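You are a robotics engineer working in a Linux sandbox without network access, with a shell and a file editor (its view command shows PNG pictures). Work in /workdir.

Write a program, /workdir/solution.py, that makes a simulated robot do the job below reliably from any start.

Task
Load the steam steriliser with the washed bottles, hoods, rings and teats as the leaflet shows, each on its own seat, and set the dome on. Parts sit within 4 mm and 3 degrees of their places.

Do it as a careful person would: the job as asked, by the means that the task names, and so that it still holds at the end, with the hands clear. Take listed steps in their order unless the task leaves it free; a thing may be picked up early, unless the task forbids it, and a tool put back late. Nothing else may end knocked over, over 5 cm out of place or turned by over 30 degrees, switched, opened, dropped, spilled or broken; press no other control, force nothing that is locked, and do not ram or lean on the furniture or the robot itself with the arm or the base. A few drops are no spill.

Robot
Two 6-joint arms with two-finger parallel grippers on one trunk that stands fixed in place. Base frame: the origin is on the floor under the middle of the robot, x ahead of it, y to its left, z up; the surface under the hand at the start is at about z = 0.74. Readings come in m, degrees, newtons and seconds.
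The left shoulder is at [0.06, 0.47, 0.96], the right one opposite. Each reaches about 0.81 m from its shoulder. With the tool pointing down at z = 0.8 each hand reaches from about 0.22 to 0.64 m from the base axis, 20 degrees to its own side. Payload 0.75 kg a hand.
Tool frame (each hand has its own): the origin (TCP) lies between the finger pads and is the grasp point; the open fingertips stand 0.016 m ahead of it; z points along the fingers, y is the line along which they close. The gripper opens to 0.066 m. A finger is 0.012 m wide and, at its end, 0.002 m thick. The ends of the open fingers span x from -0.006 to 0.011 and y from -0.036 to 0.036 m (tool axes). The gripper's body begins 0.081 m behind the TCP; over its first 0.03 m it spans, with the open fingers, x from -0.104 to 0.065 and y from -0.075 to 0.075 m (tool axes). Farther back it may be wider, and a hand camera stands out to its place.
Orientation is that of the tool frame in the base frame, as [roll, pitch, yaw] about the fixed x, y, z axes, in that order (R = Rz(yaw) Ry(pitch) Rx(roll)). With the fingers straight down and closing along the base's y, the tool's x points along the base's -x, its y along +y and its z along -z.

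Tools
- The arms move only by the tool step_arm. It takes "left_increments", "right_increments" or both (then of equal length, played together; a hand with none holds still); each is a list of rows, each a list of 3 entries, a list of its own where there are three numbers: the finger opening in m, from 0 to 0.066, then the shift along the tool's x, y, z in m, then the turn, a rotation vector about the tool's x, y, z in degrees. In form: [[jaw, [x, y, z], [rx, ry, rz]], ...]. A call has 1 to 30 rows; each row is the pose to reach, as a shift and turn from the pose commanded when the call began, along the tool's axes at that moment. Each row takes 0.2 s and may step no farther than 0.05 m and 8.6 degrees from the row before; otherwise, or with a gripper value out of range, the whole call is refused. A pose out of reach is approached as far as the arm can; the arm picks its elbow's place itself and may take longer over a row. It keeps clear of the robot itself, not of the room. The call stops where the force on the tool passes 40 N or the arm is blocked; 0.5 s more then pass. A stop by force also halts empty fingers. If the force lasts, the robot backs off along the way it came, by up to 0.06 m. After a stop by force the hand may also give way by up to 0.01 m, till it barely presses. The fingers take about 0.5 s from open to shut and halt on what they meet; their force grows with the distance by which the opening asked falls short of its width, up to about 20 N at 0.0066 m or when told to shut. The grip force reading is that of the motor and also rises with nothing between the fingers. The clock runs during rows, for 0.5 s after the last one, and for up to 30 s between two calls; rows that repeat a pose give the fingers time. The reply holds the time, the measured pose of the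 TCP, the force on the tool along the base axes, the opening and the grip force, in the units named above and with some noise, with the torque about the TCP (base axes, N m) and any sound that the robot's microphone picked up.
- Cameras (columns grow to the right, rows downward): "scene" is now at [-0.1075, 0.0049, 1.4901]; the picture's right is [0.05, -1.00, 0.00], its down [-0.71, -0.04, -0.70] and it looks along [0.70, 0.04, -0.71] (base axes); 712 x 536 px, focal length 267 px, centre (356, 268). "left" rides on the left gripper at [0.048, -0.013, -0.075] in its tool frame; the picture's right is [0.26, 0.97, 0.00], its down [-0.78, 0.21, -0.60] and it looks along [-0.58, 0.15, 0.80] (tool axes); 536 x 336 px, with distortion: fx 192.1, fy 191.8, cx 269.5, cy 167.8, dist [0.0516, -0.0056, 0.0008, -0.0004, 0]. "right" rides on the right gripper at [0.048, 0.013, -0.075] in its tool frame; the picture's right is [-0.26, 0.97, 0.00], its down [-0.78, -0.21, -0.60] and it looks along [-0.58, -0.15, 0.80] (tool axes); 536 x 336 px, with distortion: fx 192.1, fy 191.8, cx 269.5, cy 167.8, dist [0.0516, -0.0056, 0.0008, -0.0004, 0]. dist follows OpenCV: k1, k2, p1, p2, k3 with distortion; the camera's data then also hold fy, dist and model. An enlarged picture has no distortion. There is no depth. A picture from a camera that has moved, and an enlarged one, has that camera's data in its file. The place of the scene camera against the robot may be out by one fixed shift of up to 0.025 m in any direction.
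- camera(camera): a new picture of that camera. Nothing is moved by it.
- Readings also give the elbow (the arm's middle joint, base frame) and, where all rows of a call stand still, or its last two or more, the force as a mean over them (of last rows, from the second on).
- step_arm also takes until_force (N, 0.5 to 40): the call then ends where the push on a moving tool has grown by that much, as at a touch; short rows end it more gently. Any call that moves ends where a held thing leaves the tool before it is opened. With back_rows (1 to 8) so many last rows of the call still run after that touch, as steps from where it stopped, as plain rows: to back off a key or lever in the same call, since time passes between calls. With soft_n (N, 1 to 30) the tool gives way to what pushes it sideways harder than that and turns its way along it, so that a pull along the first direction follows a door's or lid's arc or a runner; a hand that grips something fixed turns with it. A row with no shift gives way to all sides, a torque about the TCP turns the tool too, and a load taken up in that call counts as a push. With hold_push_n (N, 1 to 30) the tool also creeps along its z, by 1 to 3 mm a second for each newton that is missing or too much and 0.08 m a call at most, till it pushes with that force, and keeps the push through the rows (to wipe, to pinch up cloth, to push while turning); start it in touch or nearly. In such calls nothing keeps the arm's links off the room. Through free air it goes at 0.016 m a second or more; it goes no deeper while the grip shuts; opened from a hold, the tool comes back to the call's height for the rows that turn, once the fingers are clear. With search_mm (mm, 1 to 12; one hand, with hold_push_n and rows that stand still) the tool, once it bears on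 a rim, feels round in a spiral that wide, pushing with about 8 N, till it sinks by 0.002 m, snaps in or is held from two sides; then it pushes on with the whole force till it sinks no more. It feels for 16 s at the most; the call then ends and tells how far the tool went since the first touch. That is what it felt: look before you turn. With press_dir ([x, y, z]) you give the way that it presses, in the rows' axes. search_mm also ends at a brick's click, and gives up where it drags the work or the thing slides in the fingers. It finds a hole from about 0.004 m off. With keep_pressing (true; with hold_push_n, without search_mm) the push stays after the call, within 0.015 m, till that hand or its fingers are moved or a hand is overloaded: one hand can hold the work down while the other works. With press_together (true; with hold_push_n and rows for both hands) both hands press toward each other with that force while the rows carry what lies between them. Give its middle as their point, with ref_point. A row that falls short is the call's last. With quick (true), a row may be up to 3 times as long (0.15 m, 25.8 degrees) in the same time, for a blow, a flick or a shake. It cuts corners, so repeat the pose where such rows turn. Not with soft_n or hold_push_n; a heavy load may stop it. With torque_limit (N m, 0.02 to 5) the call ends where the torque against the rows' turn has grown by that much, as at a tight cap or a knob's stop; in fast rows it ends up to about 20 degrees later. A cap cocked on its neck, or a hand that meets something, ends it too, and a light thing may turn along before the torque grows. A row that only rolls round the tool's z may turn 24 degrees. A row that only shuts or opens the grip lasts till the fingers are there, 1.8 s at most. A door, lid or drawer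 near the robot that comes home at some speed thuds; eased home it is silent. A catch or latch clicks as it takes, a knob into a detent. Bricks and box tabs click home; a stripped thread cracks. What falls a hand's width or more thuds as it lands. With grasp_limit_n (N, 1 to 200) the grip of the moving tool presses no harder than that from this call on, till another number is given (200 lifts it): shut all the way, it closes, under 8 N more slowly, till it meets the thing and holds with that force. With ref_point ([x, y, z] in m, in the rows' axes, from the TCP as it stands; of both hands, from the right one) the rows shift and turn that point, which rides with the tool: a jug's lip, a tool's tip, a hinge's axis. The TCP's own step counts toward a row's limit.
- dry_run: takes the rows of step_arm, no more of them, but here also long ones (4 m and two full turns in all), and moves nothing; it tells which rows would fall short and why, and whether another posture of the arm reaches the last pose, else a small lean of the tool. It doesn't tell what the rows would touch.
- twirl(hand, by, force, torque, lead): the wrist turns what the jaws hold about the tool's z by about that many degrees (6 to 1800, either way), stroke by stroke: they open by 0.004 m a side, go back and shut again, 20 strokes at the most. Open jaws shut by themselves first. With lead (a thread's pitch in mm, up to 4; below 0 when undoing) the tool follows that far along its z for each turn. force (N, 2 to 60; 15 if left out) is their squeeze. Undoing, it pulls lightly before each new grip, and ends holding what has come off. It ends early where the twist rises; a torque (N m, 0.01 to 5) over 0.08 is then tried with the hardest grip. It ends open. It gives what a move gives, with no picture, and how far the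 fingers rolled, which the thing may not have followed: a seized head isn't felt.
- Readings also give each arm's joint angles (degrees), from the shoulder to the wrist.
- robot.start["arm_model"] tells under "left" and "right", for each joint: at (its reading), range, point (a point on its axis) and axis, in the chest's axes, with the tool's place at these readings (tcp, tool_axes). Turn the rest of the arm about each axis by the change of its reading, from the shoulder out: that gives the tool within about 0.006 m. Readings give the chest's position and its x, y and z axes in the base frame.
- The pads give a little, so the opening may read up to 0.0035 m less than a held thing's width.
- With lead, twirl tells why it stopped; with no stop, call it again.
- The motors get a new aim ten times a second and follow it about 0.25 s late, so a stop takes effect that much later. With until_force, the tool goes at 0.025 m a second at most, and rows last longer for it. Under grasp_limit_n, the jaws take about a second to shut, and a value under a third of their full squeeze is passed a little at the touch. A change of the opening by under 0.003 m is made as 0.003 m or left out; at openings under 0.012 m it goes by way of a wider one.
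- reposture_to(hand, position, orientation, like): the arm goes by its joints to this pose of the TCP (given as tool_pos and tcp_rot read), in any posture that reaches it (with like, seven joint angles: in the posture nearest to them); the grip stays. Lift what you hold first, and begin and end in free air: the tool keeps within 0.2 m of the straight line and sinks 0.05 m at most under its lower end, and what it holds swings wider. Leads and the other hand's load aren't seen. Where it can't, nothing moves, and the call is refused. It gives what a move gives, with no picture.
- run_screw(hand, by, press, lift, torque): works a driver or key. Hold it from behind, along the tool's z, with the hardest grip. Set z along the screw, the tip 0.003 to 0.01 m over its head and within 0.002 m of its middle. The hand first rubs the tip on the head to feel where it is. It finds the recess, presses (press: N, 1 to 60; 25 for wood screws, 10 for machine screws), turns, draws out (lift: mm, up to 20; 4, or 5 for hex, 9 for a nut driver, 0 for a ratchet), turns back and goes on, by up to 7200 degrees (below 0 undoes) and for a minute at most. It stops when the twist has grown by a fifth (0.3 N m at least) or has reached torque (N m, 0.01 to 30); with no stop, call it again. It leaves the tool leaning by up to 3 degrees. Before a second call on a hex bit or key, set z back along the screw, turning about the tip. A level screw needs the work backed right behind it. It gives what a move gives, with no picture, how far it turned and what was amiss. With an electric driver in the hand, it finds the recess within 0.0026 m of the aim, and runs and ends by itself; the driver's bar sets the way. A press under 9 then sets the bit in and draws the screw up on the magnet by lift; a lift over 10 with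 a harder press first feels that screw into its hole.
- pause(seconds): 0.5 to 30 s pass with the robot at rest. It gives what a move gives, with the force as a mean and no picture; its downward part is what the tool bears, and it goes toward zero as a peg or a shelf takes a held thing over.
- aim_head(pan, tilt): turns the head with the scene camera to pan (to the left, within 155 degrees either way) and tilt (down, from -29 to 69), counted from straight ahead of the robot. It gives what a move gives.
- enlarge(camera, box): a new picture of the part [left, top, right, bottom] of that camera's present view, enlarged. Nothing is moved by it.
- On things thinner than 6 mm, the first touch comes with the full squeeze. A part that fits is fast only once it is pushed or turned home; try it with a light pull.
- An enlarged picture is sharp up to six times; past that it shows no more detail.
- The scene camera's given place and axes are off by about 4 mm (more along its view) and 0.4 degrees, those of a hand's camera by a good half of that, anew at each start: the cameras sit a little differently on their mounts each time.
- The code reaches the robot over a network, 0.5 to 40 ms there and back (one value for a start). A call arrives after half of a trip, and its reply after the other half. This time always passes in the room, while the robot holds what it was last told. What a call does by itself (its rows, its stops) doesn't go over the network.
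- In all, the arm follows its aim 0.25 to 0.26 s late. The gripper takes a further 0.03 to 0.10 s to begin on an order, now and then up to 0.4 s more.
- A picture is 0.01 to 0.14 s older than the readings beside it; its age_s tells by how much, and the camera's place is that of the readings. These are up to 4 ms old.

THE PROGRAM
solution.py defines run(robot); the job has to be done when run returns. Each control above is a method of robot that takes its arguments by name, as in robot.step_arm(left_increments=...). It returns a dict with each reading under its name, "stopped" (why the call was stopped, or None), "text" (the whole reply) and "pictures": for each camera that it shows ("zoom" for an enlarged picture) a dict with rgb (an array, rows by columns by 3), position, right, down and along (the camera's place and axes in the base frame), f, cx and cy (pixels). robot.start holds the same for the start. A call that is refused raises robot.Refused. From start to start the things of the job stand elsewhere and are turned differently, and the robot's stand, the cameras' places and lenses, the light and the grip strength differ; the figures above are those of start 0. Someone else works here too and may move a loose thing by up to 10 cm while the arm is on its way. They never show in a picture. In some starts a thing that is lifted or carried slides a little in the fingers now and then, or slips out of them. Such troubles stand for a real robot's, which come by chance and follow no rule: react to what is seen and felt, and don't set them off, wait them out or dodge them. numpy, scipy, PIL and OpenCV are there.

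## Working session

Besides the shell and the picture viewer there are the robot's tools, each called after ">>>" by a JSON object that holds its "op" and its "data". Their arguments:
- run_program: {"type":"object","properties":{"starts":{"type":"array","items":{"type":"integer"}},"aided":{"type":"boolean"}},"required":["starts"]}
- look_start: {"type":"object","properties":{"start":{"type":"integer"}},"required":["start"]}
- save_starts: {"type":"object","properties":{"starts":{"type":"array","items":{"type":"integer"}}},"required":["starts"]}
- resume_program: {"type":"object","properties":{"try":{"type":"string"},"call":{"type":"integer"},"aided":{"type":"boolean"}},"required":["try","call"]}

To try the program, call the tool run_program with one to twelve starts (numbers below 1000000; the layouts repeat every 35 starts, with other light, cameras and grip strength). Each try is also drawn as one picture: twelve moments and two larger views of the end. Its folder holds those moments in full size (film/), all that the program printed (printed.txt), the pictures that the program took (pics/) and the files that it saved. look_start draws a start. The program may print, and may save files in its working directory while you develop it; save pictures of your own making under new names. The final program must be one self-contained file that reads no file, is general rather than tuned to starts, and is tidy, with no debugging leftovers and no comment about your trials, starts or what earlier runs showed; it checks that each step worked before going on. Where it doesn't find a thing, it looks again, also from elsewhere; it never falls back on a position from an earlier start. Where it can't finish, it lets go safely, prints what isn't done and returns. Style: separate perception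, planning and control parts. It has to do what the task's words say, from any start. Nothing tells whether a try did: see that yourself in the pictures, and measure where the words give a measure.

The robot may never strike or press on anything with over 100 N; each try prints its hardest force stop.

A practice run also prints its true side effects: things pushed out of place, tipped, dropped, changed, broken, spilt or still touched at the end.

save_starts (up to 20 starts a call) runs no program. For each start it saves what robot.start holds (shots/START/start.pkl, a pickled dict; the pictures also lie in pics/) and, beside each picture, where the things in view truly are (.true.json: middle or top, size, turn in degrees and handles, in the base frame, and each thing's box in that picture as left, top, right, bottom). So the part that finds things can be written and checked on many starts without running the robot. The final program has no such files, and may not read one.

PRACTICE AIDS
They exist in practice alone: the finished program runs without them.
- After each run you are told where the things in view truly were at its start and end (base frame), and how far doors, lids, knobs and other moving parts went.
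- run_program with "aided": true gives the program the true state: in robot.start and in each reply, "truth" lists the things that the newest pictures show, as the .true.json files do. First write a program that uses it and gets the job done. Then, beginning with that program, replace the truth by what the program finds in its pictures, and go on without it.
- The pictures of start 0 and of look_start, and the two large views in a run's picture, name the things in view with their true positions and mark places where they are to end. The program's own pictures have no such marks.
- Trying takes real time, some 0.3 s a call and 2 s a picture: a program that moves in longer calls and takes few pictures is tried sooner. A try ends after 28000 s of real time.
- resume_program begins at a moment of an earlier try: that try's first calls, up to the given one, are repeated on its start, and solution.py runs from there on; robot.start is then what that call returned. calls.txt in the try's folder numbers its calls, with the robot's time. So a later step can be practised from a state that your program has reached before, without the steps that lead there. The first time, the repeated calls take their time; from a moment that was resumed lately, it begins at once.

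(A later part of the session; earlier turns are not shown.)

```bash
cd /workdir && cat src/30_fitting.py src/40_seeing.py
```

```text
# =====================================================================================
# Perception: fitting shapes to pictures
# =====================================================================================

EDGE_NOISE = 1.0    # pixels; generous, since neighbouring edge points err alike
Fit = namedtuple("Fit", "local change covariance spread found expected")


def camera_pose(data):
    axes = np.array([data["right"], data["down"], data["along"]]).T
    return pose(data["position"], Rotation.from_matrix(axes).as_matrix())


class Picture:
    """A picture with its lens and the frame of the camera that took it."""

    def __init__(self, data, camera):
        self.camera = camera
        self.rgb = cv2.GaussianBlur(np.asarray(data["rgb"], np.float32), (0, 0), 0.7)
        self.size = np.array(self.rgb.shape[1::-1])
        self.focal = np.array([data["f"], data.get("fy", data["f"])], float)
        self.centre = np.array([data["cx"], data["cy"]], float) - 0.5
        self.distortion = np.array(data.get("dist", np.zeros(5)), float)
        self.covered = np.zeros(self.rgb.shape[:2], np.uint8)

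    def project(self, points):
        """Pixels of points given in the camera's frame."""
        flat = points[..., :2] / np.maximum(points[..., 2:], 1e-3)
        if self.distortion.any():
            x, y = np.moveaxis(flat, -1, 0)
            k1, k2, p1, p2, k3 = self.distortion
            r2 = np.minimum(x * x + y * y, 4.0)
            gain = 1 + r2 * (k1 + r2 * (k2 + r2 * k3))
            flat = np.stack([x * gain + 2 * p1 * x * y + p2 * (r2 + 2 * x * x),
                             y * gain + p1 * (r2 + 2 * y * y) + 2 * p2 * x * y], -1)
        return flat * self.focal + self.centre

    def sample(self, pixels):
        """Colours at a two-dimensional array of pixel places."""
        return cv2.remap(self.rgb, pixels.astype(np.float32), None, cv2.INTER_LINEAR, borderMode=cv2.BORDER_REPLICATE)

    def shows(self, pixels, border=3):
        inside = np.all((pixels >= border) & (pixels <= self.size - 1 - border), -1)
        column, row = np.moveaxis(np.clip(pixels, 0, self.size - 1).astype(int), -1, 0)
        return inside & (self.covered[row, column] == 0)

    def cover(self, points):
        """Leave out the part of the picture behind a convex body."""
        points = apply(inverse(self.camera.place), points)
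        points = points[points[:, 2] > 5 * MM]
        if len(points) > 2:
            hull = cv2.convexHull(np.clip(self.project(points), -9000, 9000).astype(np.int32))
            cv2.fillConvexPoly(self.covered, hull, 1)
            cv2.polylines(self.covered, [hull], True, 1, 5)


def in_line(one, other, eye):
    """Whether two things may overlap as seen from the eye."""
    rays = [apply(thing.place, thing.shape.middle) - eye for thing in (one, other)]
    lengths = [norm(ray) for ray in rays]
    widths = [math.asin(1.2 * thing.shape.radius / length) if length > 1.2 * thing.shape.radius else math.pi
              for thing, length in zip((one, other), lengths)]
    return math.acos(np.clip(rays[0] @ rays[1] / lengths[0] / lengths[1], -1, 1)) < sum(widths)


class Outline:
    """The edge points of a thing that a picture should show, with the other things in the way."""

    def __init__(self, picture, thing, others=(), most=None):
        self.picture, self.thing = picture, thing
        place, eye = self.place(), picture.camera.position
        own_eye = np.linalg.inv(place)[:3, 3]
        edges = thing.shape.edges(own_eye)
        index = np.flatnonzero(edges.facing)
        seen = apply(place, edges.points[index])
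        index = index[(seen[:, 2] > 10 * MM) & picture.shows(picture.project(seen))]
        index = index[~hidden_by(thing.shape.opaque, edges.points[index], own_eye)]
        for other in others:
            if len(index) and other is not thing and in_line(thing, other, eye):
                into = inverse(other.place)
                index = index[~hidden_by(other.shape.body, apply(into @ thing.place, edges.points[index]), apply(into, eye))]
        if most and len(index) > most:
            index = index[np.linspace(0, len(index) - 1, most).astype(int)]
        self.points, self.kinds = edges.points[index], edges.kinds[index]
        self.pixels = self.project()
        along, out = (picture.project(apply(place, self.points + 0.1 * MM * way[index])) - self.pixels
                      for way in (edges.tangents, edges.outward))
        normals = along[:, ::-1] * [1, -1] / np.maximum(np.linalg.norm(along, axis=1, keepdims=True), 1e-9)
        self.normals = normals * np.where(np.sum(normals * out, 1, keepdims=True) < 0, -1, 1)

    def __len__(self):
        return len(self.points)

    def place(self):
        return inverse(self.picture.camera.place) @ self.thing.place * [1, self.thing.squash, 1, 1]

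    def project(self):
        return self.picture.project(apply(self.place(), self.points))

    def evidence(self, pixels, gap=2.0):
        """How well (-1 to 1) the colours either side of each edge point agree, for rows of shifted outlines."""
        weights = CONTRASTS[self.kinds]
        inner, outer = (self.picture.sample(pixels + side * gap * self.normals) + 8 for side in (-1, 1))
        step = np.einsum("mnc,nc->mn", np.log(inner / outer), (weights[:, :3] / weights[:, 3:]).astype(np.float32))
        return np.clip(step, -1, 1) * (self.kinds != LINE) * self.picture.shows(pixels)

    def match(self, reach):
        """Look across each edge for the like edge in the picture: its offset in pixels and how sure it is."""
        step = 0.5 if reach <= 6 else 1.0
        gap, half = int(2 / step), int(1 / step)
        offsets = np.arange(-int(reach / step) - gap - 1, int(reach / step) + gap + 2) * step
        sideways = self.normals[:, None, ::-1] * [1, -1]
        track = self.pixels[:, None] + offsets[:, None] * self.normals[:, None]
        colours = sum(self.picture.sample(track + side * sideways) for side in (-1, 0, 1)) / 3
        weights = CONTRASTS[self.kinds]
        level = np.sum(np.log(colours + 8) * weights[:, None, :3], -1) / weights[:, 3:]
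        before, here, after = level[:, :-2 * gap], level[:, gap:-gap], level[:, 2 * gap:]
        slope = np.linalg.norm(colours[:, 2 * half:] - colours[:, :-2 * half], axis=2)[:, gap - half:half - gap]
        line = (self.kinds == LINE)[:, None]
        strength = np.where(line, before + after - 2 * here, slope)
        sure = np.clip(np.where(line, np.minimum(before, after) - here, before - after), 0, 1)
        offsets = offsets[gap + 1:-gap - 1]
        left, mid, right = strength[:, :-2], strength[:, 1:-1], strength[:, 2:]
        sure = sure[:, 1:-1] * ((mid >= left) & (mid > right))
        merit = sure * np.sqrt(np.maximum(mid, 0)) * np.exp(-0.7 * (offsets / reach) ** 2)
        pick = np.arange(len(merit)), merit.argmax(1)
        bend = np.maximum(2 * mid[pick] - left[pick] - right[pick], 1e-6)
        return offsets[pick[1]] + step * np.clip((right[pick] - left[pick]) / (2 * bend), -0.5, 0.5), sure[pick]


def rough_change(outlines, slopes, start):
    """Search a grid along the unknowns that move the outlines most; also tells the grid's step in pixels."""
    stacked = np.concatenate(slopes)
    _, sizes, ways = np.linalg.svd(stacked.reshape(-1, stacked.shape[2]) / math.sqrt(len(stacked)), full_matrices=False)
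    count = min(3, int(np.sum(sizes > 1.5)))
    if count == 0:
        return start, 0.0
    step = max(2.0, (np.prod(5 * sizes[:count]) / 4000) ** (1 / count))
    axes = [np.arange(-int(2.5 * size / step + 0.5), int(2.5 * size / step + 0.5) + 1) * step / size for size in sizes[:count]]
    shifts = (np.stack(np.meshgrid(*axes), -1).reshape(-1, count) - ways[:count] @ start) @ ways[:count]
    score = sum(outline.evidence(outline.pixels + np.einsum("nak,mk->mna", slope, shifts), max(2.0, 0.7 * step)).sum(1)
                for outline, slope in zip(outlines, slopes))
    return start + shifts[np.argmax(score / len(stacked) - 0.01 * np.sum((start + shifts) ** 2, 1))], step


def robust_update(across, offsets, sure, change, scale):
    """The step of the unknowns that best explains the edges' offsets, heeding outliers little; with its information."""
    update = np.zeros(len(change))
    for width in (2 * scale, 1.5 * scale, scale, scale):
        weight = sure**2 / (1 + ((offsets - across @ update) / width) ** 2) ** 2 / max(EDGE_NOISE, scale) ** 2
        information = across.T @ (weight[:, None] * across) + np.eye(len(change))
        update = np.linalg.solve(information, across.T @ (weight * offsets) - change)
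    return update, information


def locate(frame, unknowns, pictures, shown, others, start=None):
    """Fit a frame (a thing, or what carries the camera) so that the things `shown` match the pictures.

    `unknowns` are the twists by which the frame may be off; a seventh row is its squash. The frame itself is left
    as it was. The fit tells, for each thing shown, how many edge points were expected and how many were found.
    """
    home, squash, size = frame.local, frame.squash, unknowns.shape[1]

    def linearise(change, most=None):
        outlines, moves = None, []
        for twist in (change + 1e-3 * np.eye(size + 1, size, -1)) @ unknowns.T:
            frame.local, frame.squash = twisted(home, twist[:6]), squash + twist[6:].sum()
            if outlines is None:
                outlines = list(filter(len, (Outline(picture, thing, others, most) for picture in pictures for thing in shown)))
            else:
                moves.append([(outline.project() - outline.pixels) / 1e-3 for outline in outlines])
        frame.local, frame.squash = home, squash
        return outlines, [np.stack(move, -1) for move in zip(*moves)]

    found, expected = Counter(), Counter()
    nothing = Fit(home, np.zeros(size), np.eye(size), np.linalg.norm(unknowns, axis=1), found, expected)
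    change = nothing.change if start is None else start
    outlines, slopes = linearise(change, max(20, 200 // max(len(shown), 1)))
    if not outlines:
        return nothing
    change, step = rough_change(outlines, slopes, change)
    for reach in [reach for reach in (18, 12, 8) if reach < 3 * step] + [5, 3, 2]:
        for _ in range(3):
            outlines, slopes = linearise(change)
            if not outlines:
                return nothing
            offsets, sure = np.concatenate([outline.match(reach) for outline in outlines], axis=1)
            across = np.concatenate([np.einsum("nak,na->nk", slope, o.normals) for o, slope in zip(outlines, slopes)])
            update, information = robust_update(across, offsets, sure, change, max(0.5, reach / 4))
            change = change + update
            if np.sqrt(np.mean((across @ update) ** 2)) < reach / 6:
                break
    hits = (sure > 0.4) & (np.abs(offsets - across @ update) < 1.2)
    for outline, hit in zip(outlines, np.split(hits, np.cumsum([len(outline) for outline in outlines]))):
        found[outline.thing] += int(hit[outline.kinds != LILAC].sum())
        expected[outline.thing] += int(np.sum(outline.kinds != LILAC))
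    covariance = np.linalg.inv(information)
    return Fit(twisted(home, unknowns[:6] @ change), change, covariance, np.sqrt(np.diag(unknowns @ covariance @ unknowns.T)),
               found, expected)


def support(fit):
    """The share of the expected edge points that a fit found."""
    return sum(fit.found.values()) / max(sum(fit.expected.values()), 12)


def scan(picture, kind, region, height, rotation=None, coarseness=1, tile=20):
    """Places in a region (x0, y0, x1, y1) where the picture looks like a thing of this kind, best first."""
    xs, ys = (np.arange(region[axis], region[axis + 2], 3 * MM * coarseness) for axis in (0, 1))
    score = np.zeros((len(xs), len(ys)), np.float32)
    into = inverse(picture.camera.place)
    for i, j in itertools.product(range(0, len(xs), tile), range(0, len(ys), tile)):
        spots = np.stack(np.meshgrid(xs[i:i + tile], ys[j:j + tile], [height], indexing="ij"), -1).reshape(-1, 3)
        probe = Thing(kind, pose(spots.mean(0), rotation), shape=kind.mark)
        outline = Outline(picture, probe, most=48)
        if len(outline) >= 12:
            points = apply(outline.place(), outline.points) + ((spots - probe.position) @ into[:3, :3].T)[:, None]
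            block = score[i:i + tile, j:j + tile]
            evidence = outline.evidence(picture.project(points), 2.5 * coarseness)
            block[:] = evidence.sum(1).reshape(block.shape) / max(len(outline), 30)
    peaks = np.argwhere((score >= cv2.dilate(score, np.ones((7, 7)))) & (score > 0.2))
    return sorted(((float(score[i, j]), pose([xs[i], ys[j], height], rotation)) for i, j in peaks), key=lambda peak: -peak[0])


# =====================================================================================
# Perception: what the cameras tell about the room and the hands
# =====================================================================================

WORKSPACE = (0.15, -0.52, 0.80, 0.72)       # x0, y0, x1, y1 of the table top that is searched
ENLARGEMENT = 4
GAZES = [(0, 50), (15, 42), (-15, 42)]      # pans and tilts of the head that are tried if the steriliser is not seen


def turns_of(kind):
    """The turns from which fits must start to find a thing that is turned anyhow."""
    return range(-kind.period // 2, max(kind.period // 2, 1), 15)


def standing_doubt(thing, shift):
    """How a thing at rest may be off."""
    askew = tilt_of(thing.place) > 2
    return doubt(shift, 2 if askew else 0.8, 3 * askew, 0.7 * shift if thing.kind.period else 0)


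def grip_doubt(thing, slide):
    """How a held thing may be off, in the tool's axes: it slides and turns most readily between the pads."""
    sideways, twist = (0.7 + 0.1 * slide) * MM, 0.8 + 0.4 * slide
    twists = about(PAD - thing.local[:3, 3], np.diag([slide * MM, sideways, slide * MM, twist, 1.5 * slide, twist]))
    return block_diag(twists, 0.03) if thing.kind.handling.soft else twists


class Eyes:
    """Keeps the room, and the hands' calibrations, in step with the pictures."""

    def __init__(self, robot, arms, room):
        self.robot, self.arms, self.room = robot, arms, room
        self.overview = robot.start["pictures"]["scene"]
        self.scene_camera = Frame(camera_pose(self.overview))
        self.levelled = False
        self.gazes, self.dice = itertools.cycle(GAZES), np.random.default_rng(0)
        self.strays, self.rechecked = set(), set()

    def turn_head(self):
        correction = self.scene_camera.local @ inverse(camera_pose(self.overview))
        pan, tilt = next(self.gazes)
        self.robot.aim_head(pan=pan, tilt=tilt)
        self.overview = self.robot.camera(camera="scene")["pictures"]["scene"]
        self.scene_camera.local = correction @ camera_pose(self.overview)

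    def scene_picture(self, points):
        """Enlarged scene pictures round the points, joined into one, with the arms left out."""
        whole = Picture(self.overview, self.scene_camera)
        pixels = np.clip(whole.project(apply(inverse(self.scene_camera.place), points)), 0, whole.size)
        tile = whole.size // ENLARGEMENT
        counts = np.clip(np.ceil(np.ptp(pixels, axis=0) / tile), 1, ENLARGEMENT).astype(int)
        corner = np.clip((pixels.min(0) + pixels.max(0) - counts * tile) / 2, 0, whole.size - counts * tile).astype(int)
        tiles = [[self.robot.enlarge(camera="scene", box=[int(edge) for edge in (*start, *(start + tile))])["pictures"]["zoom"]
                  for start in (corner + tile * [column, row] for column in range(counts[0]))] for row in range(counts[1])]
        joined = np.vstack([np.hstack([data["rgb"] for data in row]) for row in tiles])
        picture = Picture({**tiles[0][0], "rgb": joined}, self.scene_camera)
        ball = 45 * MM * np.r_[np.eye(3), -np.eye(3)]
        for arm in self.arms:
            for prism in hand_prisms(arm.side, arm.opening):
                picture.cover(apply(arm.tool.place, prism.reshape(-1, 3)))
            joints = arm.chain.links(arm.joints)[[1, 2, 4], :3, 3]
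            for one, other in zip(joints, joints[1:]):
                picture.cover(np.r_[one + ball, other + ball])
        return picture

    def close_up(self, thing):
        return self.scene_picture([apply(thing.place, thing.shape.middle)])

    def hand_picture(self, arm):
        data = self.robot.camera(camera=arm.side)["pictures"][arm.side]
        picture = Picture(data, arm.camera)
        if not arm.mount_known and arm.held is None:
            fingers = Thing(None, np.eye(4), arm.tool, fingertip_shape(arm.opening))
            unknowns = np.kron(np.eye(2), arm.camera.local[:3, :3]) @ doubt(1.3, 2.6, 0.15, 0.15)
            fit = locate(arm.camera, unknowns, [picture], [fingers], [])
            if support(fit) > 0.7:
                arm.camera.local, arm.mount_known = fit.local, True
        for prism in finger_prisms(arm.opening):
            picture.cover(apply(arm.tool.place, prism.reshape(-1, 3)))
        return picture

    def orient(self, arm, picture, landmarks):
        """Find where the hand truly is from things whose places are known; tells whether that worked."""
        unknowns = arm.calibration.doubt(arm.joints)
        starts = [None, *self.dice.normal(size=(12 if arm.calibration.lost else 0, 6))]
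        fit = max((locate(arm.tool, unknowns, [picture], landmarks, self.room, start) for start in starts),
                  key=lambda fit: support(fit) - 0.005 * norm(fit.change) ** 2)
        trusted = support(fit) > 0.45 and sum(fit.found.values()) >= 25 and norm(fit.change) < 7
        if trusted:
            arm.calibration.learn(arm.joints, fit)
            arm.set_reading(arm.reading)
        return trusted

    def note_strays(self, arm, picture):
        """Note the loose things near a hand that its picture should show and does not; each counts once."""
        for thing in filter(self.room.is_loose, set(self.room) - self.rechecked - {arm.held}):
            if norm(thing.position - arm.tool.position) < 0.25:
                outline = Outline(picture, thing, self.room)
                if len(outline) >= 20 and np.mean(outline.match(4)[1] > 0.4) < 0.2:
                    self.strays.add(thing)

    def look(self, arm, unsure=None):
        """Take a hand picture and orient the hand by all that stands still, but for one thing."""
        picture = self.hand_picture(arm)
        if self.orient(arm, picture, [thing for thing in self.room if thing not in (unsure, arm.held)]):
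            self.note_strays(arm, picture)
        return picture

    def fit(self, thing, unknowns, *pictures):
        """Fit a thing, as one body with what is seen to ride on it."""
        riders = [rider for rider in self.room.riders(thing) if rider.kind.count > 1 and not self.room.is_covered(rider)]
        return locate(thing, unknowns, pictures, [thing, *riders], self.room)

    def refit(self, thing, picture, unknowns):
        """Correct a thing's place from a picture; tells whether it was seen."""
        fit = self.fit(thing, unknowns, picture)
        seen = support(fit) > 0.4 and norm(fit.change) < 5
        if seen:
            thing.local = fit.local
        return seen

    def see_in_hand(self, arm, picture):
        """Correct the place of a held thing: near where it was gripped, unless the picture clearly shows that it slid."""
        thing = arm.held
        thing.local = arm.grip
        firm, slid = (self.fit(thing, grip_doubt(thing, slide), picture) for slide in (0.7, 6))
        fit = slid if support(slid) > support(firm) + 0.15 or norm(firm.change) > 3.5 else firm
        seen = support(fit) > 0.4
        if seen:
            thing.local = fit.local
        if thing.kind is DOME:      # its rim hangs too far below the hand's own camera
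            seen = self.refit(thing, self.close_up(thing), about(PAD - thing.local[:3, 3], doubt(0.3, 0.3, 2, 2)))
        if fit is slid or thing.kind is DOME:
            arm.grip = thing.local
        return seen

    def see_at_rest(self, thing, *pictures):
        """The fit of a thing that rests on something: level, unless the pictures clearly show it askew."""
        yaw = 2 if thing.kind.period else 0
        wide = doubt(4, 4, 6, yaw) if thing.kind.handling else doubt(4, yaw=yaw)
        level, askew = (self.fit(thing, unknowns, *pictures) for unknowns in (doubt(1.5, 0.7, 0.5, yaw), wide))
        leaning = miss(askew.local, thing.local)[2] > 4 * askew.spread[3:5].max()
        return askew if support(askew) > support(level) + (0.05 if leaning else 0.17) else level

    def confirm(self, thing, picture):
        """Follow a shift of a thing; False where the picture has a free view of its place and does not show it."""
        fit = self.see_at_rest(thing, picture)
        if support(fit) > 0.6 and fit.expected[thing] >= 30:
            thing.local = fit.local
            self.room.settle(thing)
        return fit.expected[thing] < 20 or support(fit) > (0.25 if self.room.is_seated(thing) else 0.45)

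    def missing(self, kind):
        return kind.count - len(self.room.of_kind(kind))

    def try_places(self, thing, picture, places, unknowns):
        """Move a thing to that one of the places where it fits the picture best; tells how well it fits."""
        fits = []
        for thing.local in places:
            fits.append(locate(thing, unknowns, [picture], self.room.stack(thing), self.room))
        best = max(fits, key=support)
        thing.local = best.local
        return support(best)

    def catch_up(self, carrier, picture):
        """If a carrier has gone, move it, with all that rides on it, to where the picture shows it best."""
        home = carrier.local
        if self.try_places(carrier, picture, [home], doubt(1.5, yaw=2)) < 0.65:
            spots = [home, *(place for _, place in scan(picture, carrier.kind, WORKSPACE, TABLE)[:4])]
            places = [upright(spot[:3, 3], bearing(home[:3, 0]) + turn) for spot in spots for turn in turns_of(carrier.kind)]
            self.try_places(carrier, picture, [home, *places], doubt(3, yaw=5))

    def take_in(self, kind, picture, places, unknowns, least=0.55):
        """Add a thing if it fits the picture well at one of the places."""
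        thing = Thing(kind, None)
        if self.try_places(thing, picture, places, unknowns) > least:
            self.room.append(thing)
            self.room.settle(thing)

    def find(self, kind, picture):
        """Add the missing things of a kind that the picture shows upright, on free ground or on their seats."""
        unknowns = doubt(3, 0 if self.levelled else 12, 0, 5 if kind.period else 0)
        peaks = scan(picture, kind, WORKSPACE, TABLE + 2 * MM) if self.missing(kind) else []
        for _, place in peaks[:4 * self.missing(kind) + 8]:
            spot = self.room.ground(place[:3, 3])
            if self.missing(kind) and not self.room.is_taken(spot, kind.radius):
                self.take_in(kind, picture, [upright(spot, yaw) for yaw in turns_of(kind)], unknowns)
        for seat, _ in self.room.free_seats(kind):
            if self.missing(kind):
                self.take_in(kind, picture, [seat], unknowns / 2)

    def find_tray(self, picture):
        peaks = [peak for yaw in range(-40, 41, 8) for peak in scan(picture, TRAY, WORKSPACE, TABLE, rot([0, 0, yaw]), 4)]
        if peaks:
            self.take_in(TRAY, picture, [max(peaks, key=lambda peak: peak[0])[1]], doubt(8, yaw=4), 0.35)

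    def level_scene_camera(self, steriliser, picture):
        """Move the scene camera's frame so that the steriliser stands upright on the table."""
        self.refit(steriliser, picture, doubt(12, 12, 0.5, 2))
        standing = upright([*steriliser.position[:2], TABLE], bearing(steriliser.place[:3, 0]))
        self.scene_camera.local = standing @ inverse(steriliser.place) @ self.scene_camera.local
        steriliser.local, self.levelled = standing, True

    def survey(self):
        """Look over the whole table: forget the things that have gone, and find those that are missing."""
        x0, y0, x1, y1 = WORKSPACE
        picture = self.scene_picture([(x, y, z) for x in (x0, x1) for y in (y0, y1) for z in (TABLE, TABLE + 0.1)])
        self.strays, self.rechecked = set(), self.rechecked | self.strays
        for steriliser in self.room.of_kind(STERILISER):
            self.catch_up(steriliser, picture)
        held = [arm.held for arm in self.arms]
        for thing in [thing for thing in self.room if thing not in held]:
            if not (self.room.is_covered(thing) or self.confirm(thing, picture)):
                self.room.remove(thing)
        self.find(STERILISER, picture)
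        if self.missing(STERILISER):
            self.turn_head()
            raise Setback("the steriliser is not to be seen")
        if not self.levelled:
            self.level_scene_camera(self.room[0], picture)
        if self.missing(TRAY):
            self.find_tray(picture)
        for kind in (DOME, RACK, RING, TEAT, BOTTLE, HOOD):
            self.find(kind, picture)
```

```bash
cd /workdir && cat src/50_planning.py src/60_control.py
```

```text
# =====================================================================================
# Planning: what goes where, in which grip, by which way
# =====================================================================================

# start and goal are poses of the thing, each turned so that the tool is at `pose @ grip`.
Move = namedtuple("Move", "cost arm thing grip start goal")
TILTS = (0, 10, 20, 30, 37, 44, 50, 56, 59)
BENDS = (0.0, 0.08, 0.16)       # how far the middle of a route may be drawn in, where a straight one is out of reach
SLACKS = (9 * MM, 2 * MM)       # the reach that a move keeps in reserve: ample if it can, else the least that will do
FINGER_PLAY = 6 * MM
TRAVEL_MARGIN = 9 * MM
LOOKOUTS = [(0.25, 0.25), (0.3, 0.1), (0.42, 0.25), (0.42, 0.45), (0.25, 0.45)]      # for the left hand; mirrored for the right
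# What must be kept clear of, as pillars (x, y, radius, top): the table, and the robot's own stand.
SURROUNDINGS = [(0, 0, 9, TABLE), (-8.815, 0, 9, 0.835), (0.06, 0.47, 0.1, 0.99), (0.06, -0.47, 0.1, 0.99)]
TABLE_IN_FRONT = 0.22       # from the middle of the steriliser, or of the tray, to the table's near edge
BEHIND_STERILISER = np.array([1.21, 0, 1, 1.02])       # the room left for the leaflet, counted from the steriliser's axis


def grip_of(kind, tilt):
    """The tool's pose in the frame of the thing that it holds."""
    axes = tool_axes(0, tilt)
    return pose(kind.handling.height * MM * UP - axes @ (PAD - kind.handling.depth * MM * UP), axes)


def open_width(kind):
    return min(WIDE_OPEN, kind.handling.width * MM + 2 * FINGER_PLAY)


def lift_off(kind):
    """How far (mm) a thing is raised before it is seen to be in the hand; its route takes it on from there."""
    return min(kind.handling.lift, 55)


def pillars_of(thing):
    x, y, z0, z1, radius = thing.kind.bulk.T
    foot, head = apply(thing.place, np.c_[x, y, z0]), apply(thing.place, np.c_[x, y, z1])
    top = np.maximum(foot[:, 2], head[:, 2]) + radius * norm(thing.place[:2, 2])
    return np.c_[(foot + head)[:, :2] / 2, radius + np.linalg.norm((head - foot)[:, :2], axis=1) / 2, top]


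def bulk_points(kind):
    """Points over the ends of a thing's cylinders."""
    return np.concatenate([revolve(share * radius, z, 2 * np.pi * spread(2 * np.pi * share * radius, 10 * MM)) + [x, y, 0]
                           for x, y, *ends, radius in kind.bulk for z in ends
                           for share in np.linspace(0, 1, 2 + int(radius / 0.012))])


def offsets(points, pillars, within):
    """For the pillars and points that come within a distance: which points, how far beside, and how far above."""
    low, high = points.min(0), points.max(0)
    outside = np.linalg.norm(pillars[:, :2] - np.clip(pillars[:, :2], low[:2], high[:2]), axis=1) - pillars[:, 2]
    x, y, radius, top = pillars[(outside < within) & (low[2] - pillars[:, 3] < within)].T[:, :, None]
    near = points[:, 2] < top.max(initial=0) + within
    return near, np.hypot(points[near, 0] - x, points[near, 1] - y) - radius, points[near, 2] - top


def clearances(points, padding, pillars, within=30 * MM):
    """The least distance of the padded points from each pillar that is near."""
    near, beside, above = offsets(points, pillars, within)
    gaps = np.where(np.minimum(beside, above) > 0, np.hypot(beside, above), np.maximum(beside, above))
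    return np.r_[(gaps - padding[near]).min(1, initial=within), within]


def lift_needed(points, pillars, margin):
    """How far the points must rise to clear the pillars by a margin."""
    _, beside, above = offsets(points, pillars, margin)
    return (margin - above[beside < margin]).max(initial=0.0)


def sweep(arm, start, end, bend):
    """Poses from a start to an end, bent toward the shoulder, and turning that way round in which the wrist can follow."""
    middle = between(start, end, 0.5)
    aside = [wrap(tool_yaw(place) - bearing(place[:3, 3] - arm.chain.shoulder)) for place in (start, middle, end)]
    if abs(wrap(aside[1] - (aside[0] + aside[2]) / 2)) > 90:
        middle = twisted(middle, np.r_[0, 0, 0, 0, 0, 180])
    middle[:3, 3] -= polar(bend, bearing(middle[:3, 3] - arm.chain.shoulder))
    poses = []
    for one, other in ((start, middle), (middle, end)):
        count = 1 + int(norm(difference(other, one) / [0.015, 0.015, 1, 8, 8, 8]))
        poses += [between(one, other, share) for share in np.arange(count) / count]
    return poses + [end]


def arch(least):
    """Heights that rise once and sink once, and are nowhere below the least height there or next to there."""
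    least = np.max([least, np.r_[least[1:], 0], np.r_[0, least[:-1]]], 0)
    return np.minimum(np.maximum.accumulate(least), np.maximum.accumulate(least[::-1])[::-1])


def raised_in_reach(arm, place, height):
    """A pose raised toward a height, as far as the arm reaches with ease."""
    higher = (at_height(place, step) for step in np.arange(height, place[2, 3], -10 * MM)[::-1])
    return [place, *itertools.takewhile(lambda step: arm.reaches(step, 9 * MM), higher)][-1]


class Planner:
    """Chooses moves and routes for the room as it is known."""

    def __init__(self, arms, room):
        self.arms, self.room = arms, room

    def pillars(self, *without, leeway=0.0):
        """All that must be kept clear of, with each thing widened by the leeway."""
        leaflet = [BEHIND_STERILISER + [*thing.position[:2], 0, 0] for thing in self.room.of_kind(STERILISER)]
        things = [pillars_of(thing) + [0, 0, leeway, 0] for thing in self.room if thing not in without]
        return np.vstack([SURROUNDINGS, *leaflet, *things])

    def next_seat(self, kind):
        """The free seat, with its carrier, that is farthest from the left arm, which has to reach over the nearer ones."""
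        return max(self.room.free_seats(kind), key=lambda seat: norm(seat[0][:3, 3] - self.arms[0].chain.shoulder))

    def stances(self, arm, thing, place, grip, lift, slack):
        """The best few ways (cost, the place turned about the thing's axis) to hold a thing there, and lifted, in this grip."""
        hand, pillars = hand_points(arm.side, open_width(thing.kind)), self.pillars(thing)
        padding = np.interp(hand[:, 2], [-80 * MM, 10 * MM], [4 * MM, 0])
        ahead = bearing(place[:3, 3] - arm.chain.shoulder)
        options = []
        for angle in range(0, 360, thing.kind.period or 5):
            turned = place @ upright([0, 0, 0], angle)
            ends = [turned @ grip, raised(turned @ grip, (lift + 10) * MM)]
            aside, tilt = abs(wrap(tool_yaw(ends[0]) - ahead)), 180 - tilt_of(ends[0])
            stretch = max(arm.chain.stretch(end) for end in ends)
            if aside < 130 and tilt < 65 and stretch < 0.63:
                gaps = clearances(apply(ends[0], hand), padding, pillars)
                if gaps.min() > 0:
                    cost = (4 * np.exp(-gaps / (4 * MM)).sum() + 0.3 * (aside / 90) ** 2 + 0.2 * ((tilt - 15) / 30) ** 2
                            + math.exp((stretch - 0.595) / 0.015))
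                    options.append((cost, turned, ends))
        reachable = (option[:2] for option in sorted(options, key=lambda option: option[0])
                     if all(arm.reaches(end, slack) for end in option[2]))
        return list(itertools.islice(reachable, 3))

    def turned_for_grip(self, arm, goal):
        """The goal of the held thing, turned anew for the way in which it now sits in the hand; None if there is no way."""
        thing, grip = arm.held, inverse(arm.held.local)
        return next((turned for slack in SLACKS
                     for _, turned in self.stances(arm, thing, goal, grip, thing.kind.handling.lift, slack)
                     if self.has_route(arm, arm.tool.place, turned, thing, grip, slack)), None)

    def moves(self, arm, starts, goal, slack):
        """The ways for an arm to bring one of several like things, {thing: its pose}, to the goal."""
        kind = next(iter(starts)).kind
        for grip in (grip_of(kind, tilt) for tilt in TILTS if tilt <= kind.handling.flattest):
            for thing, place in starts.items():
                gives = self.stances(arm, thing, goal, grip, kind.handling.lift, slack)
                takes = self.stances(arm, thing, place, grip, lift_off(kind), slack) if gives else []
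                for (take_cost, start), (give_cost, end) in itertools.product(takes, gives):
                    turn = norm(difference(end, start)[3:]) / 90
                    yield Move(take_cost + give_cost + turn * (1.0 if kind.period else 0.1), arm, thing, grip, start, end)

    def has_route(self, arm, tool, goal, thing, grip, slack):
        return self.route(arm, tool, goal @ grip, TRAVEL_MARGIN + 6 * MM, thing, grip, slack / 3)[1]

    def direct_move(self, arms, starts, goal, slack):
        """The best move for which there is a whole route, or None."""
        moves = sorted((move for arm in arms for move in self.moves(arm, starts, goal, slack)), key=lambda move: move.cost)
        return next((move for move in moves[:60]
                     if self.has_route(move.arm, move.start @ move.grip, move.goal, move.thing, move.grip, slack)), None)

    def free_spots(self, thing, taker):
        """Poses on the bare table, right of the steriliser, at which a thing has room; near to an arm and turned to suit it."""
        base = self.room.of_kind(STERILISER)[0].position
        edge = max(other.position[0] for other in self.room if other.kind.handling is None) - TABLE_IN_FRONT
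        others, shoulder = self.pillars(thing)[1:], taker.chain.shoulder
        for inset in (0.105, 0.075):
            spots = [np.array([edge + inset + x, base[1] - y, TABLE])
                     for x in np.arange(0, 0.23, 0.015) for y in np.arange(0.11, 0.39, 0.015)]
            spots = [spot for spot in sorted(spots, key=lambda spot: norm(spot - shoulder))
                     if np.min(np.linalg.norm(others[:, :2] - spot[:2], axis=1) - others[:, 2]) > thing.kind.radius + 15 * MM]
            for spot, turn in itertools.product(spots[:9:3], (0, 15, -15) if thing.kind.period else (0,)):
                yield upright(spot, bearing(spot - shoulder) + turn)

    def next_move(self, things, goal):
        """The move that seats one of the things, or else one that hands it on to the other arm by way of the table."""
        for slack in SLACKS:
            move = self.direct_move(self.arms, {thing: thing.place for thing in things}, goal, slack)
            if move:
                return move
            for thing, (giver, taker) in itertools.product(things, itertools.permutations(self.arms)):
                for spot in self.free_spots(thing, taker):
                    if self.direct_move([taker], {thing: spot}, goal, slack):
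                        move = self.direct_move([giver], {thing: thing.place}, spot, slack)
                        if move:
                            return move
        return None

    def viewpoint(self, move):
        """A pose of the tool, short of the thing, from which its camera sees it well."""
        short = move.start @ pose([-50 * MM, 0, 40 * MM])
        steep = short @ grip_of(move.thing.kind, min(20, 180 - tilt_of(move.grip)))
        return steep if move.arm.reaches(raised(steep, 40 * MM), 3 * MM) else short @ move.grip

    @staticmethod
    def lookouts(arm, kind):
        """Poses from which a hand's camera looks over its side of the table, well above any thing of this kind."""
        side, height = np.sign(arm.chain.shoulder[1]), TABLE + max(kind.bulk[:, 3].max(), 0.09) + 0.05
        spots = [np.array([x, y * side, height]) for x, y in LOOKOUTS]
        return [pose(spot, tool_axes(bearing(spot - arm.chain.shoulder), 0)) for spot in spots]

    def route(self, arm, start, end, margin, load=None, grip=None, slack=0.0, leeway=0.0):
        """Poses of the tool that lead up from the start and across to the lowest clear pose over the end.

        Where the arm reaches higher, they are raised until they stay clear of things that are moved by the leeway.
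        If no way is in reach, the straight one is cut where the reach ends; the second result tells whether it is whole.
        """
        body = hand_points(arm.side, arm.jaw if load is None else open_width(load.kind))
        if load is not None:
            body = np.r_[body, apply(inverse(grip), bulk_points(load.kind))]

        def clear_heights(across, play):
            pillars = self.pillars(*(self.room.stack(load) if load else ()), leeway=play)
            return np.array([place[2, 3] + lift_needed(apply(place, body), pillars, margin) for place in across])

        def way(bend):
            across = sweep(arm, start, end, bend)
            least = clear_heights(across, 0)
            for i, place in enumerate(across):
                while least[i] < 1.2 and arm.chain.cramped(arm.joints_for(at_height(place, least[i])), 6):
                    least[i] += 10 * MM
            path = list(map(at_height, across, arch(least)))
            if leeway:
                path = [raised_in_reach(arm, place, height) for place, height in zip(path, arch(clear_heights(across, leeway)))]
            path = path[:1] + list(itertools.takewhile(lambda place: arm.reaches(place, slack), path[1:]))
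            return path, len(path) == len(across)

        return next((found for found in map(way, BENDS) if found[1]), None) or way(0)
# =====================================================================================
# Control
# =====================================================================================

class Setback(Exception):
    """A step did not go as planned; the job goes on after a new look at the room."""


FAST, SLOW = (22 * MM, 6.0), (10 * MM, 3.0)      # the longest shift and turn of a row


def eased(length):
    """How far along a way of so many full rows each row ends, with a gentle start and finish."""
    count = math.ceil(length + min(2 * length, 3))
    speeds = np.minimum(np.minimum(np.arange(1, count + 1), np.arange(count, 0, -1)), 4)
    return length * np.cumsum(speeds) / speeds.sum()


class Arm:
    """One arm. `tool` is the best estimate of where its hand truly is, and all goals are true poses."""

    STILL = 0.04        # a joint with less than this to go keeps its command

    def __init__(self, robot, side):
        self.robot, self.side = robot, side
        self.chain = Chain(side, robot.start)
        self.calibration, self.friction = Calibration(self.chain), Friction()
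        self.tool = Frame(np.eye(4))
        self.held = self.grip = self.taken_from = None      # `grip`: the held thing's pose in the hand since it last slid
        self.read(robot.start)
        self.command, self.jaw = self.reading, WIDE_OPEN
        self.camera = Frame(inverse(self.reading) @ camera_pose(robot.start["pictures"][side]), self.tool)
        self.mount_known = False

    def read(self, reply):
        angles = np.radians(reply[self.side + "_tcp_rot"])
        self.opening = reply[self.side + "_opening"]
        if self.held and self.held.kind.handling.soft:
            self.held.squash = (self.opening / MM + 0.45) / self.held.kind.handling.width
        self.set_reading(pose(reply[self.side + "_tool_pos"], Rotation.from_euler("xyz", angles).as_matrix()))

    def set_reading(self, reading):
        self.reading, self.joints = reading, self.chain.joints(reading)
        self.tool.local = twisted(reading, self.calibration.error(self.joints))

    def forget_calibration(self):
        self.calibration = Calibration(self.chain)
        self.set_reading(self.reading)

    def reading_for(self, goal):
        """What the motors read when the hand truly has this pose."""
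        reading = goal
        for _ in range(3):
            reading = twisted(goal, -self.calibration.error(self.chain.joints(reading)))
        return reading

    def joints_for(self, goal):
        return self.chain.joints(self.reading_for(goal))

    def reaches(self, goal, slack=0.0):
        reading = self.reading_for(goal)
        joints = self.chain.joints(reading)
        spare = np.ptp(self.chain.limits, axis=1) / 2 - np.abs(joints - self.chain.limits.mean(1))
        return (0.147 + slack < self.chain.stretch(reading) < 0.602 - slack and not self.chain.cramped(joints, slack / MM)
                and spare.min() > 2 + 0.25 * slack / MM)

    def uncertainty(self, goal):
        """Standard deviation of where the hand would truly be at this goal."""
        return float(np.linalg.norm(self.calibration.doubt(self.chain.joints(goal))[:3], 2))

    def follow(self, path, pace=SLOW):
        """Go through the poses in straight lines, leading each joint by its friction."""
        path = [self.tool.place, *path]
        steps = [difference(end, start) for start, end in zip(path, path[1:])]
        rows = np.cumsum([0] + [max(norm(step[:3]) / pace[0], norm(step[3:]) / pace[1], 1e-6) for step in steps])
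        first, anchor, aim, ways = self.joints, self.joints.copy(), self.chain.joints(self.command), np.zeros(6)
        commands = []
        for progress in np.interp(eased(rows[-1]), rows, np.arange(len(path))):
            leg = min(int(progress), len(steps) - 1)
            joints = self.joints_for(twisted(path[leg], steps[leg] * (progress - leg)))
            moving = np.abs(joints - anchor) > self.STILL
            ways[moving], anchor[moving] = np.sign(joints - anchor)[moving], joints[moving]
            lag = self.friction.lag(self.chain.loads(self.chain.links(joints)), ways)
            aim = np.where(ways != 0, joints - lag, aim)
            commands.append(self.chain.links(aim)[-1])
        self.send(commands + commands[-1:])
        self.friction.learn(self.chain.loads(self.chain.links(self.joints)), ways, self.joints - aim, norm(self.joints - first))

    def send(self, commands, **options):
        poses = [self.command]
        for command in commands:
            step = difference(command, poses[-1])
            count = math.ceil(max(norm(step[:3]) / 0.049, norm(step[3:]) / 8.4, 1))
            poses += [between(poses[-1], command, (i + 1) / count) for i in range(count)]
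        for chunk in np.array_split(np.array(poses[1:]), math.ceil((len(poses) - 1) / 30)):
            steps = inverse(self.command) @ chunk
            rows = [[self.jaw, step[:3, 3].tolist(), rot_vector(step[:3, :3]).tolist()] for step in steps]
            try:
                reply = self.robot.step_arm(**{self.side + "_increments": rows}, **options)
            except self.robot.Refused as refusal:
                raise Setback(f"a move of the {self.side} arm was refused: {refusal}") from refusal
            self.read(reply)
            self.command = chunk[-1]
            if reply["stopped"]:
                self.command = self.reading
                raise Setback(f"the {self.side} arm was stopped: {reply['stopped']}")

    def bring(self, frame, goal, tolerances, tries=4):
        """Move a frame that rides on the hand to a goal, and correct until the motors read it there."""
        for _ in range(tries):
            self.follow([goal @ inverse(frame.place) @ self.tool.place])
            if np.all(miss(frame.place, goal) < tolerances):
                break

    def set_jaw(self, opening, **options):
        self.jaw = float(opening)
        self.send([self.command] * 3, **options)

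    def feels(self, kind):
        """Whether the shut fingers stand as far apart as they would on such a thing."""
        return -9 < self.opening / MM - kind.handling.width < 5

    def grasp(self, thing):
        self.set_jaw(0, grasp_limit_n=thing.kind.handling.squeeze)
        if not self.feels(thing.kind):
            self.set_jaw(open_width(thing.kind))
            raise Setback(f"the fingers missed the {thing.kind.name}")
        self.held, self.taken_from = thing, thing.place
        thing.attach(self.tool)
        off_centre = apply(thing.local, apply(inverse(thing.local), PAD) * UP)[1]
        self.grip = thing.local = pose([0, -off_centre, 0]) @ thing.local

    def release(self):
        thing, self.held = self.held, None
        thing.attach(None)
        thing.squash = 1.0
        self.set_jaw(open_width(thing.kind))
```

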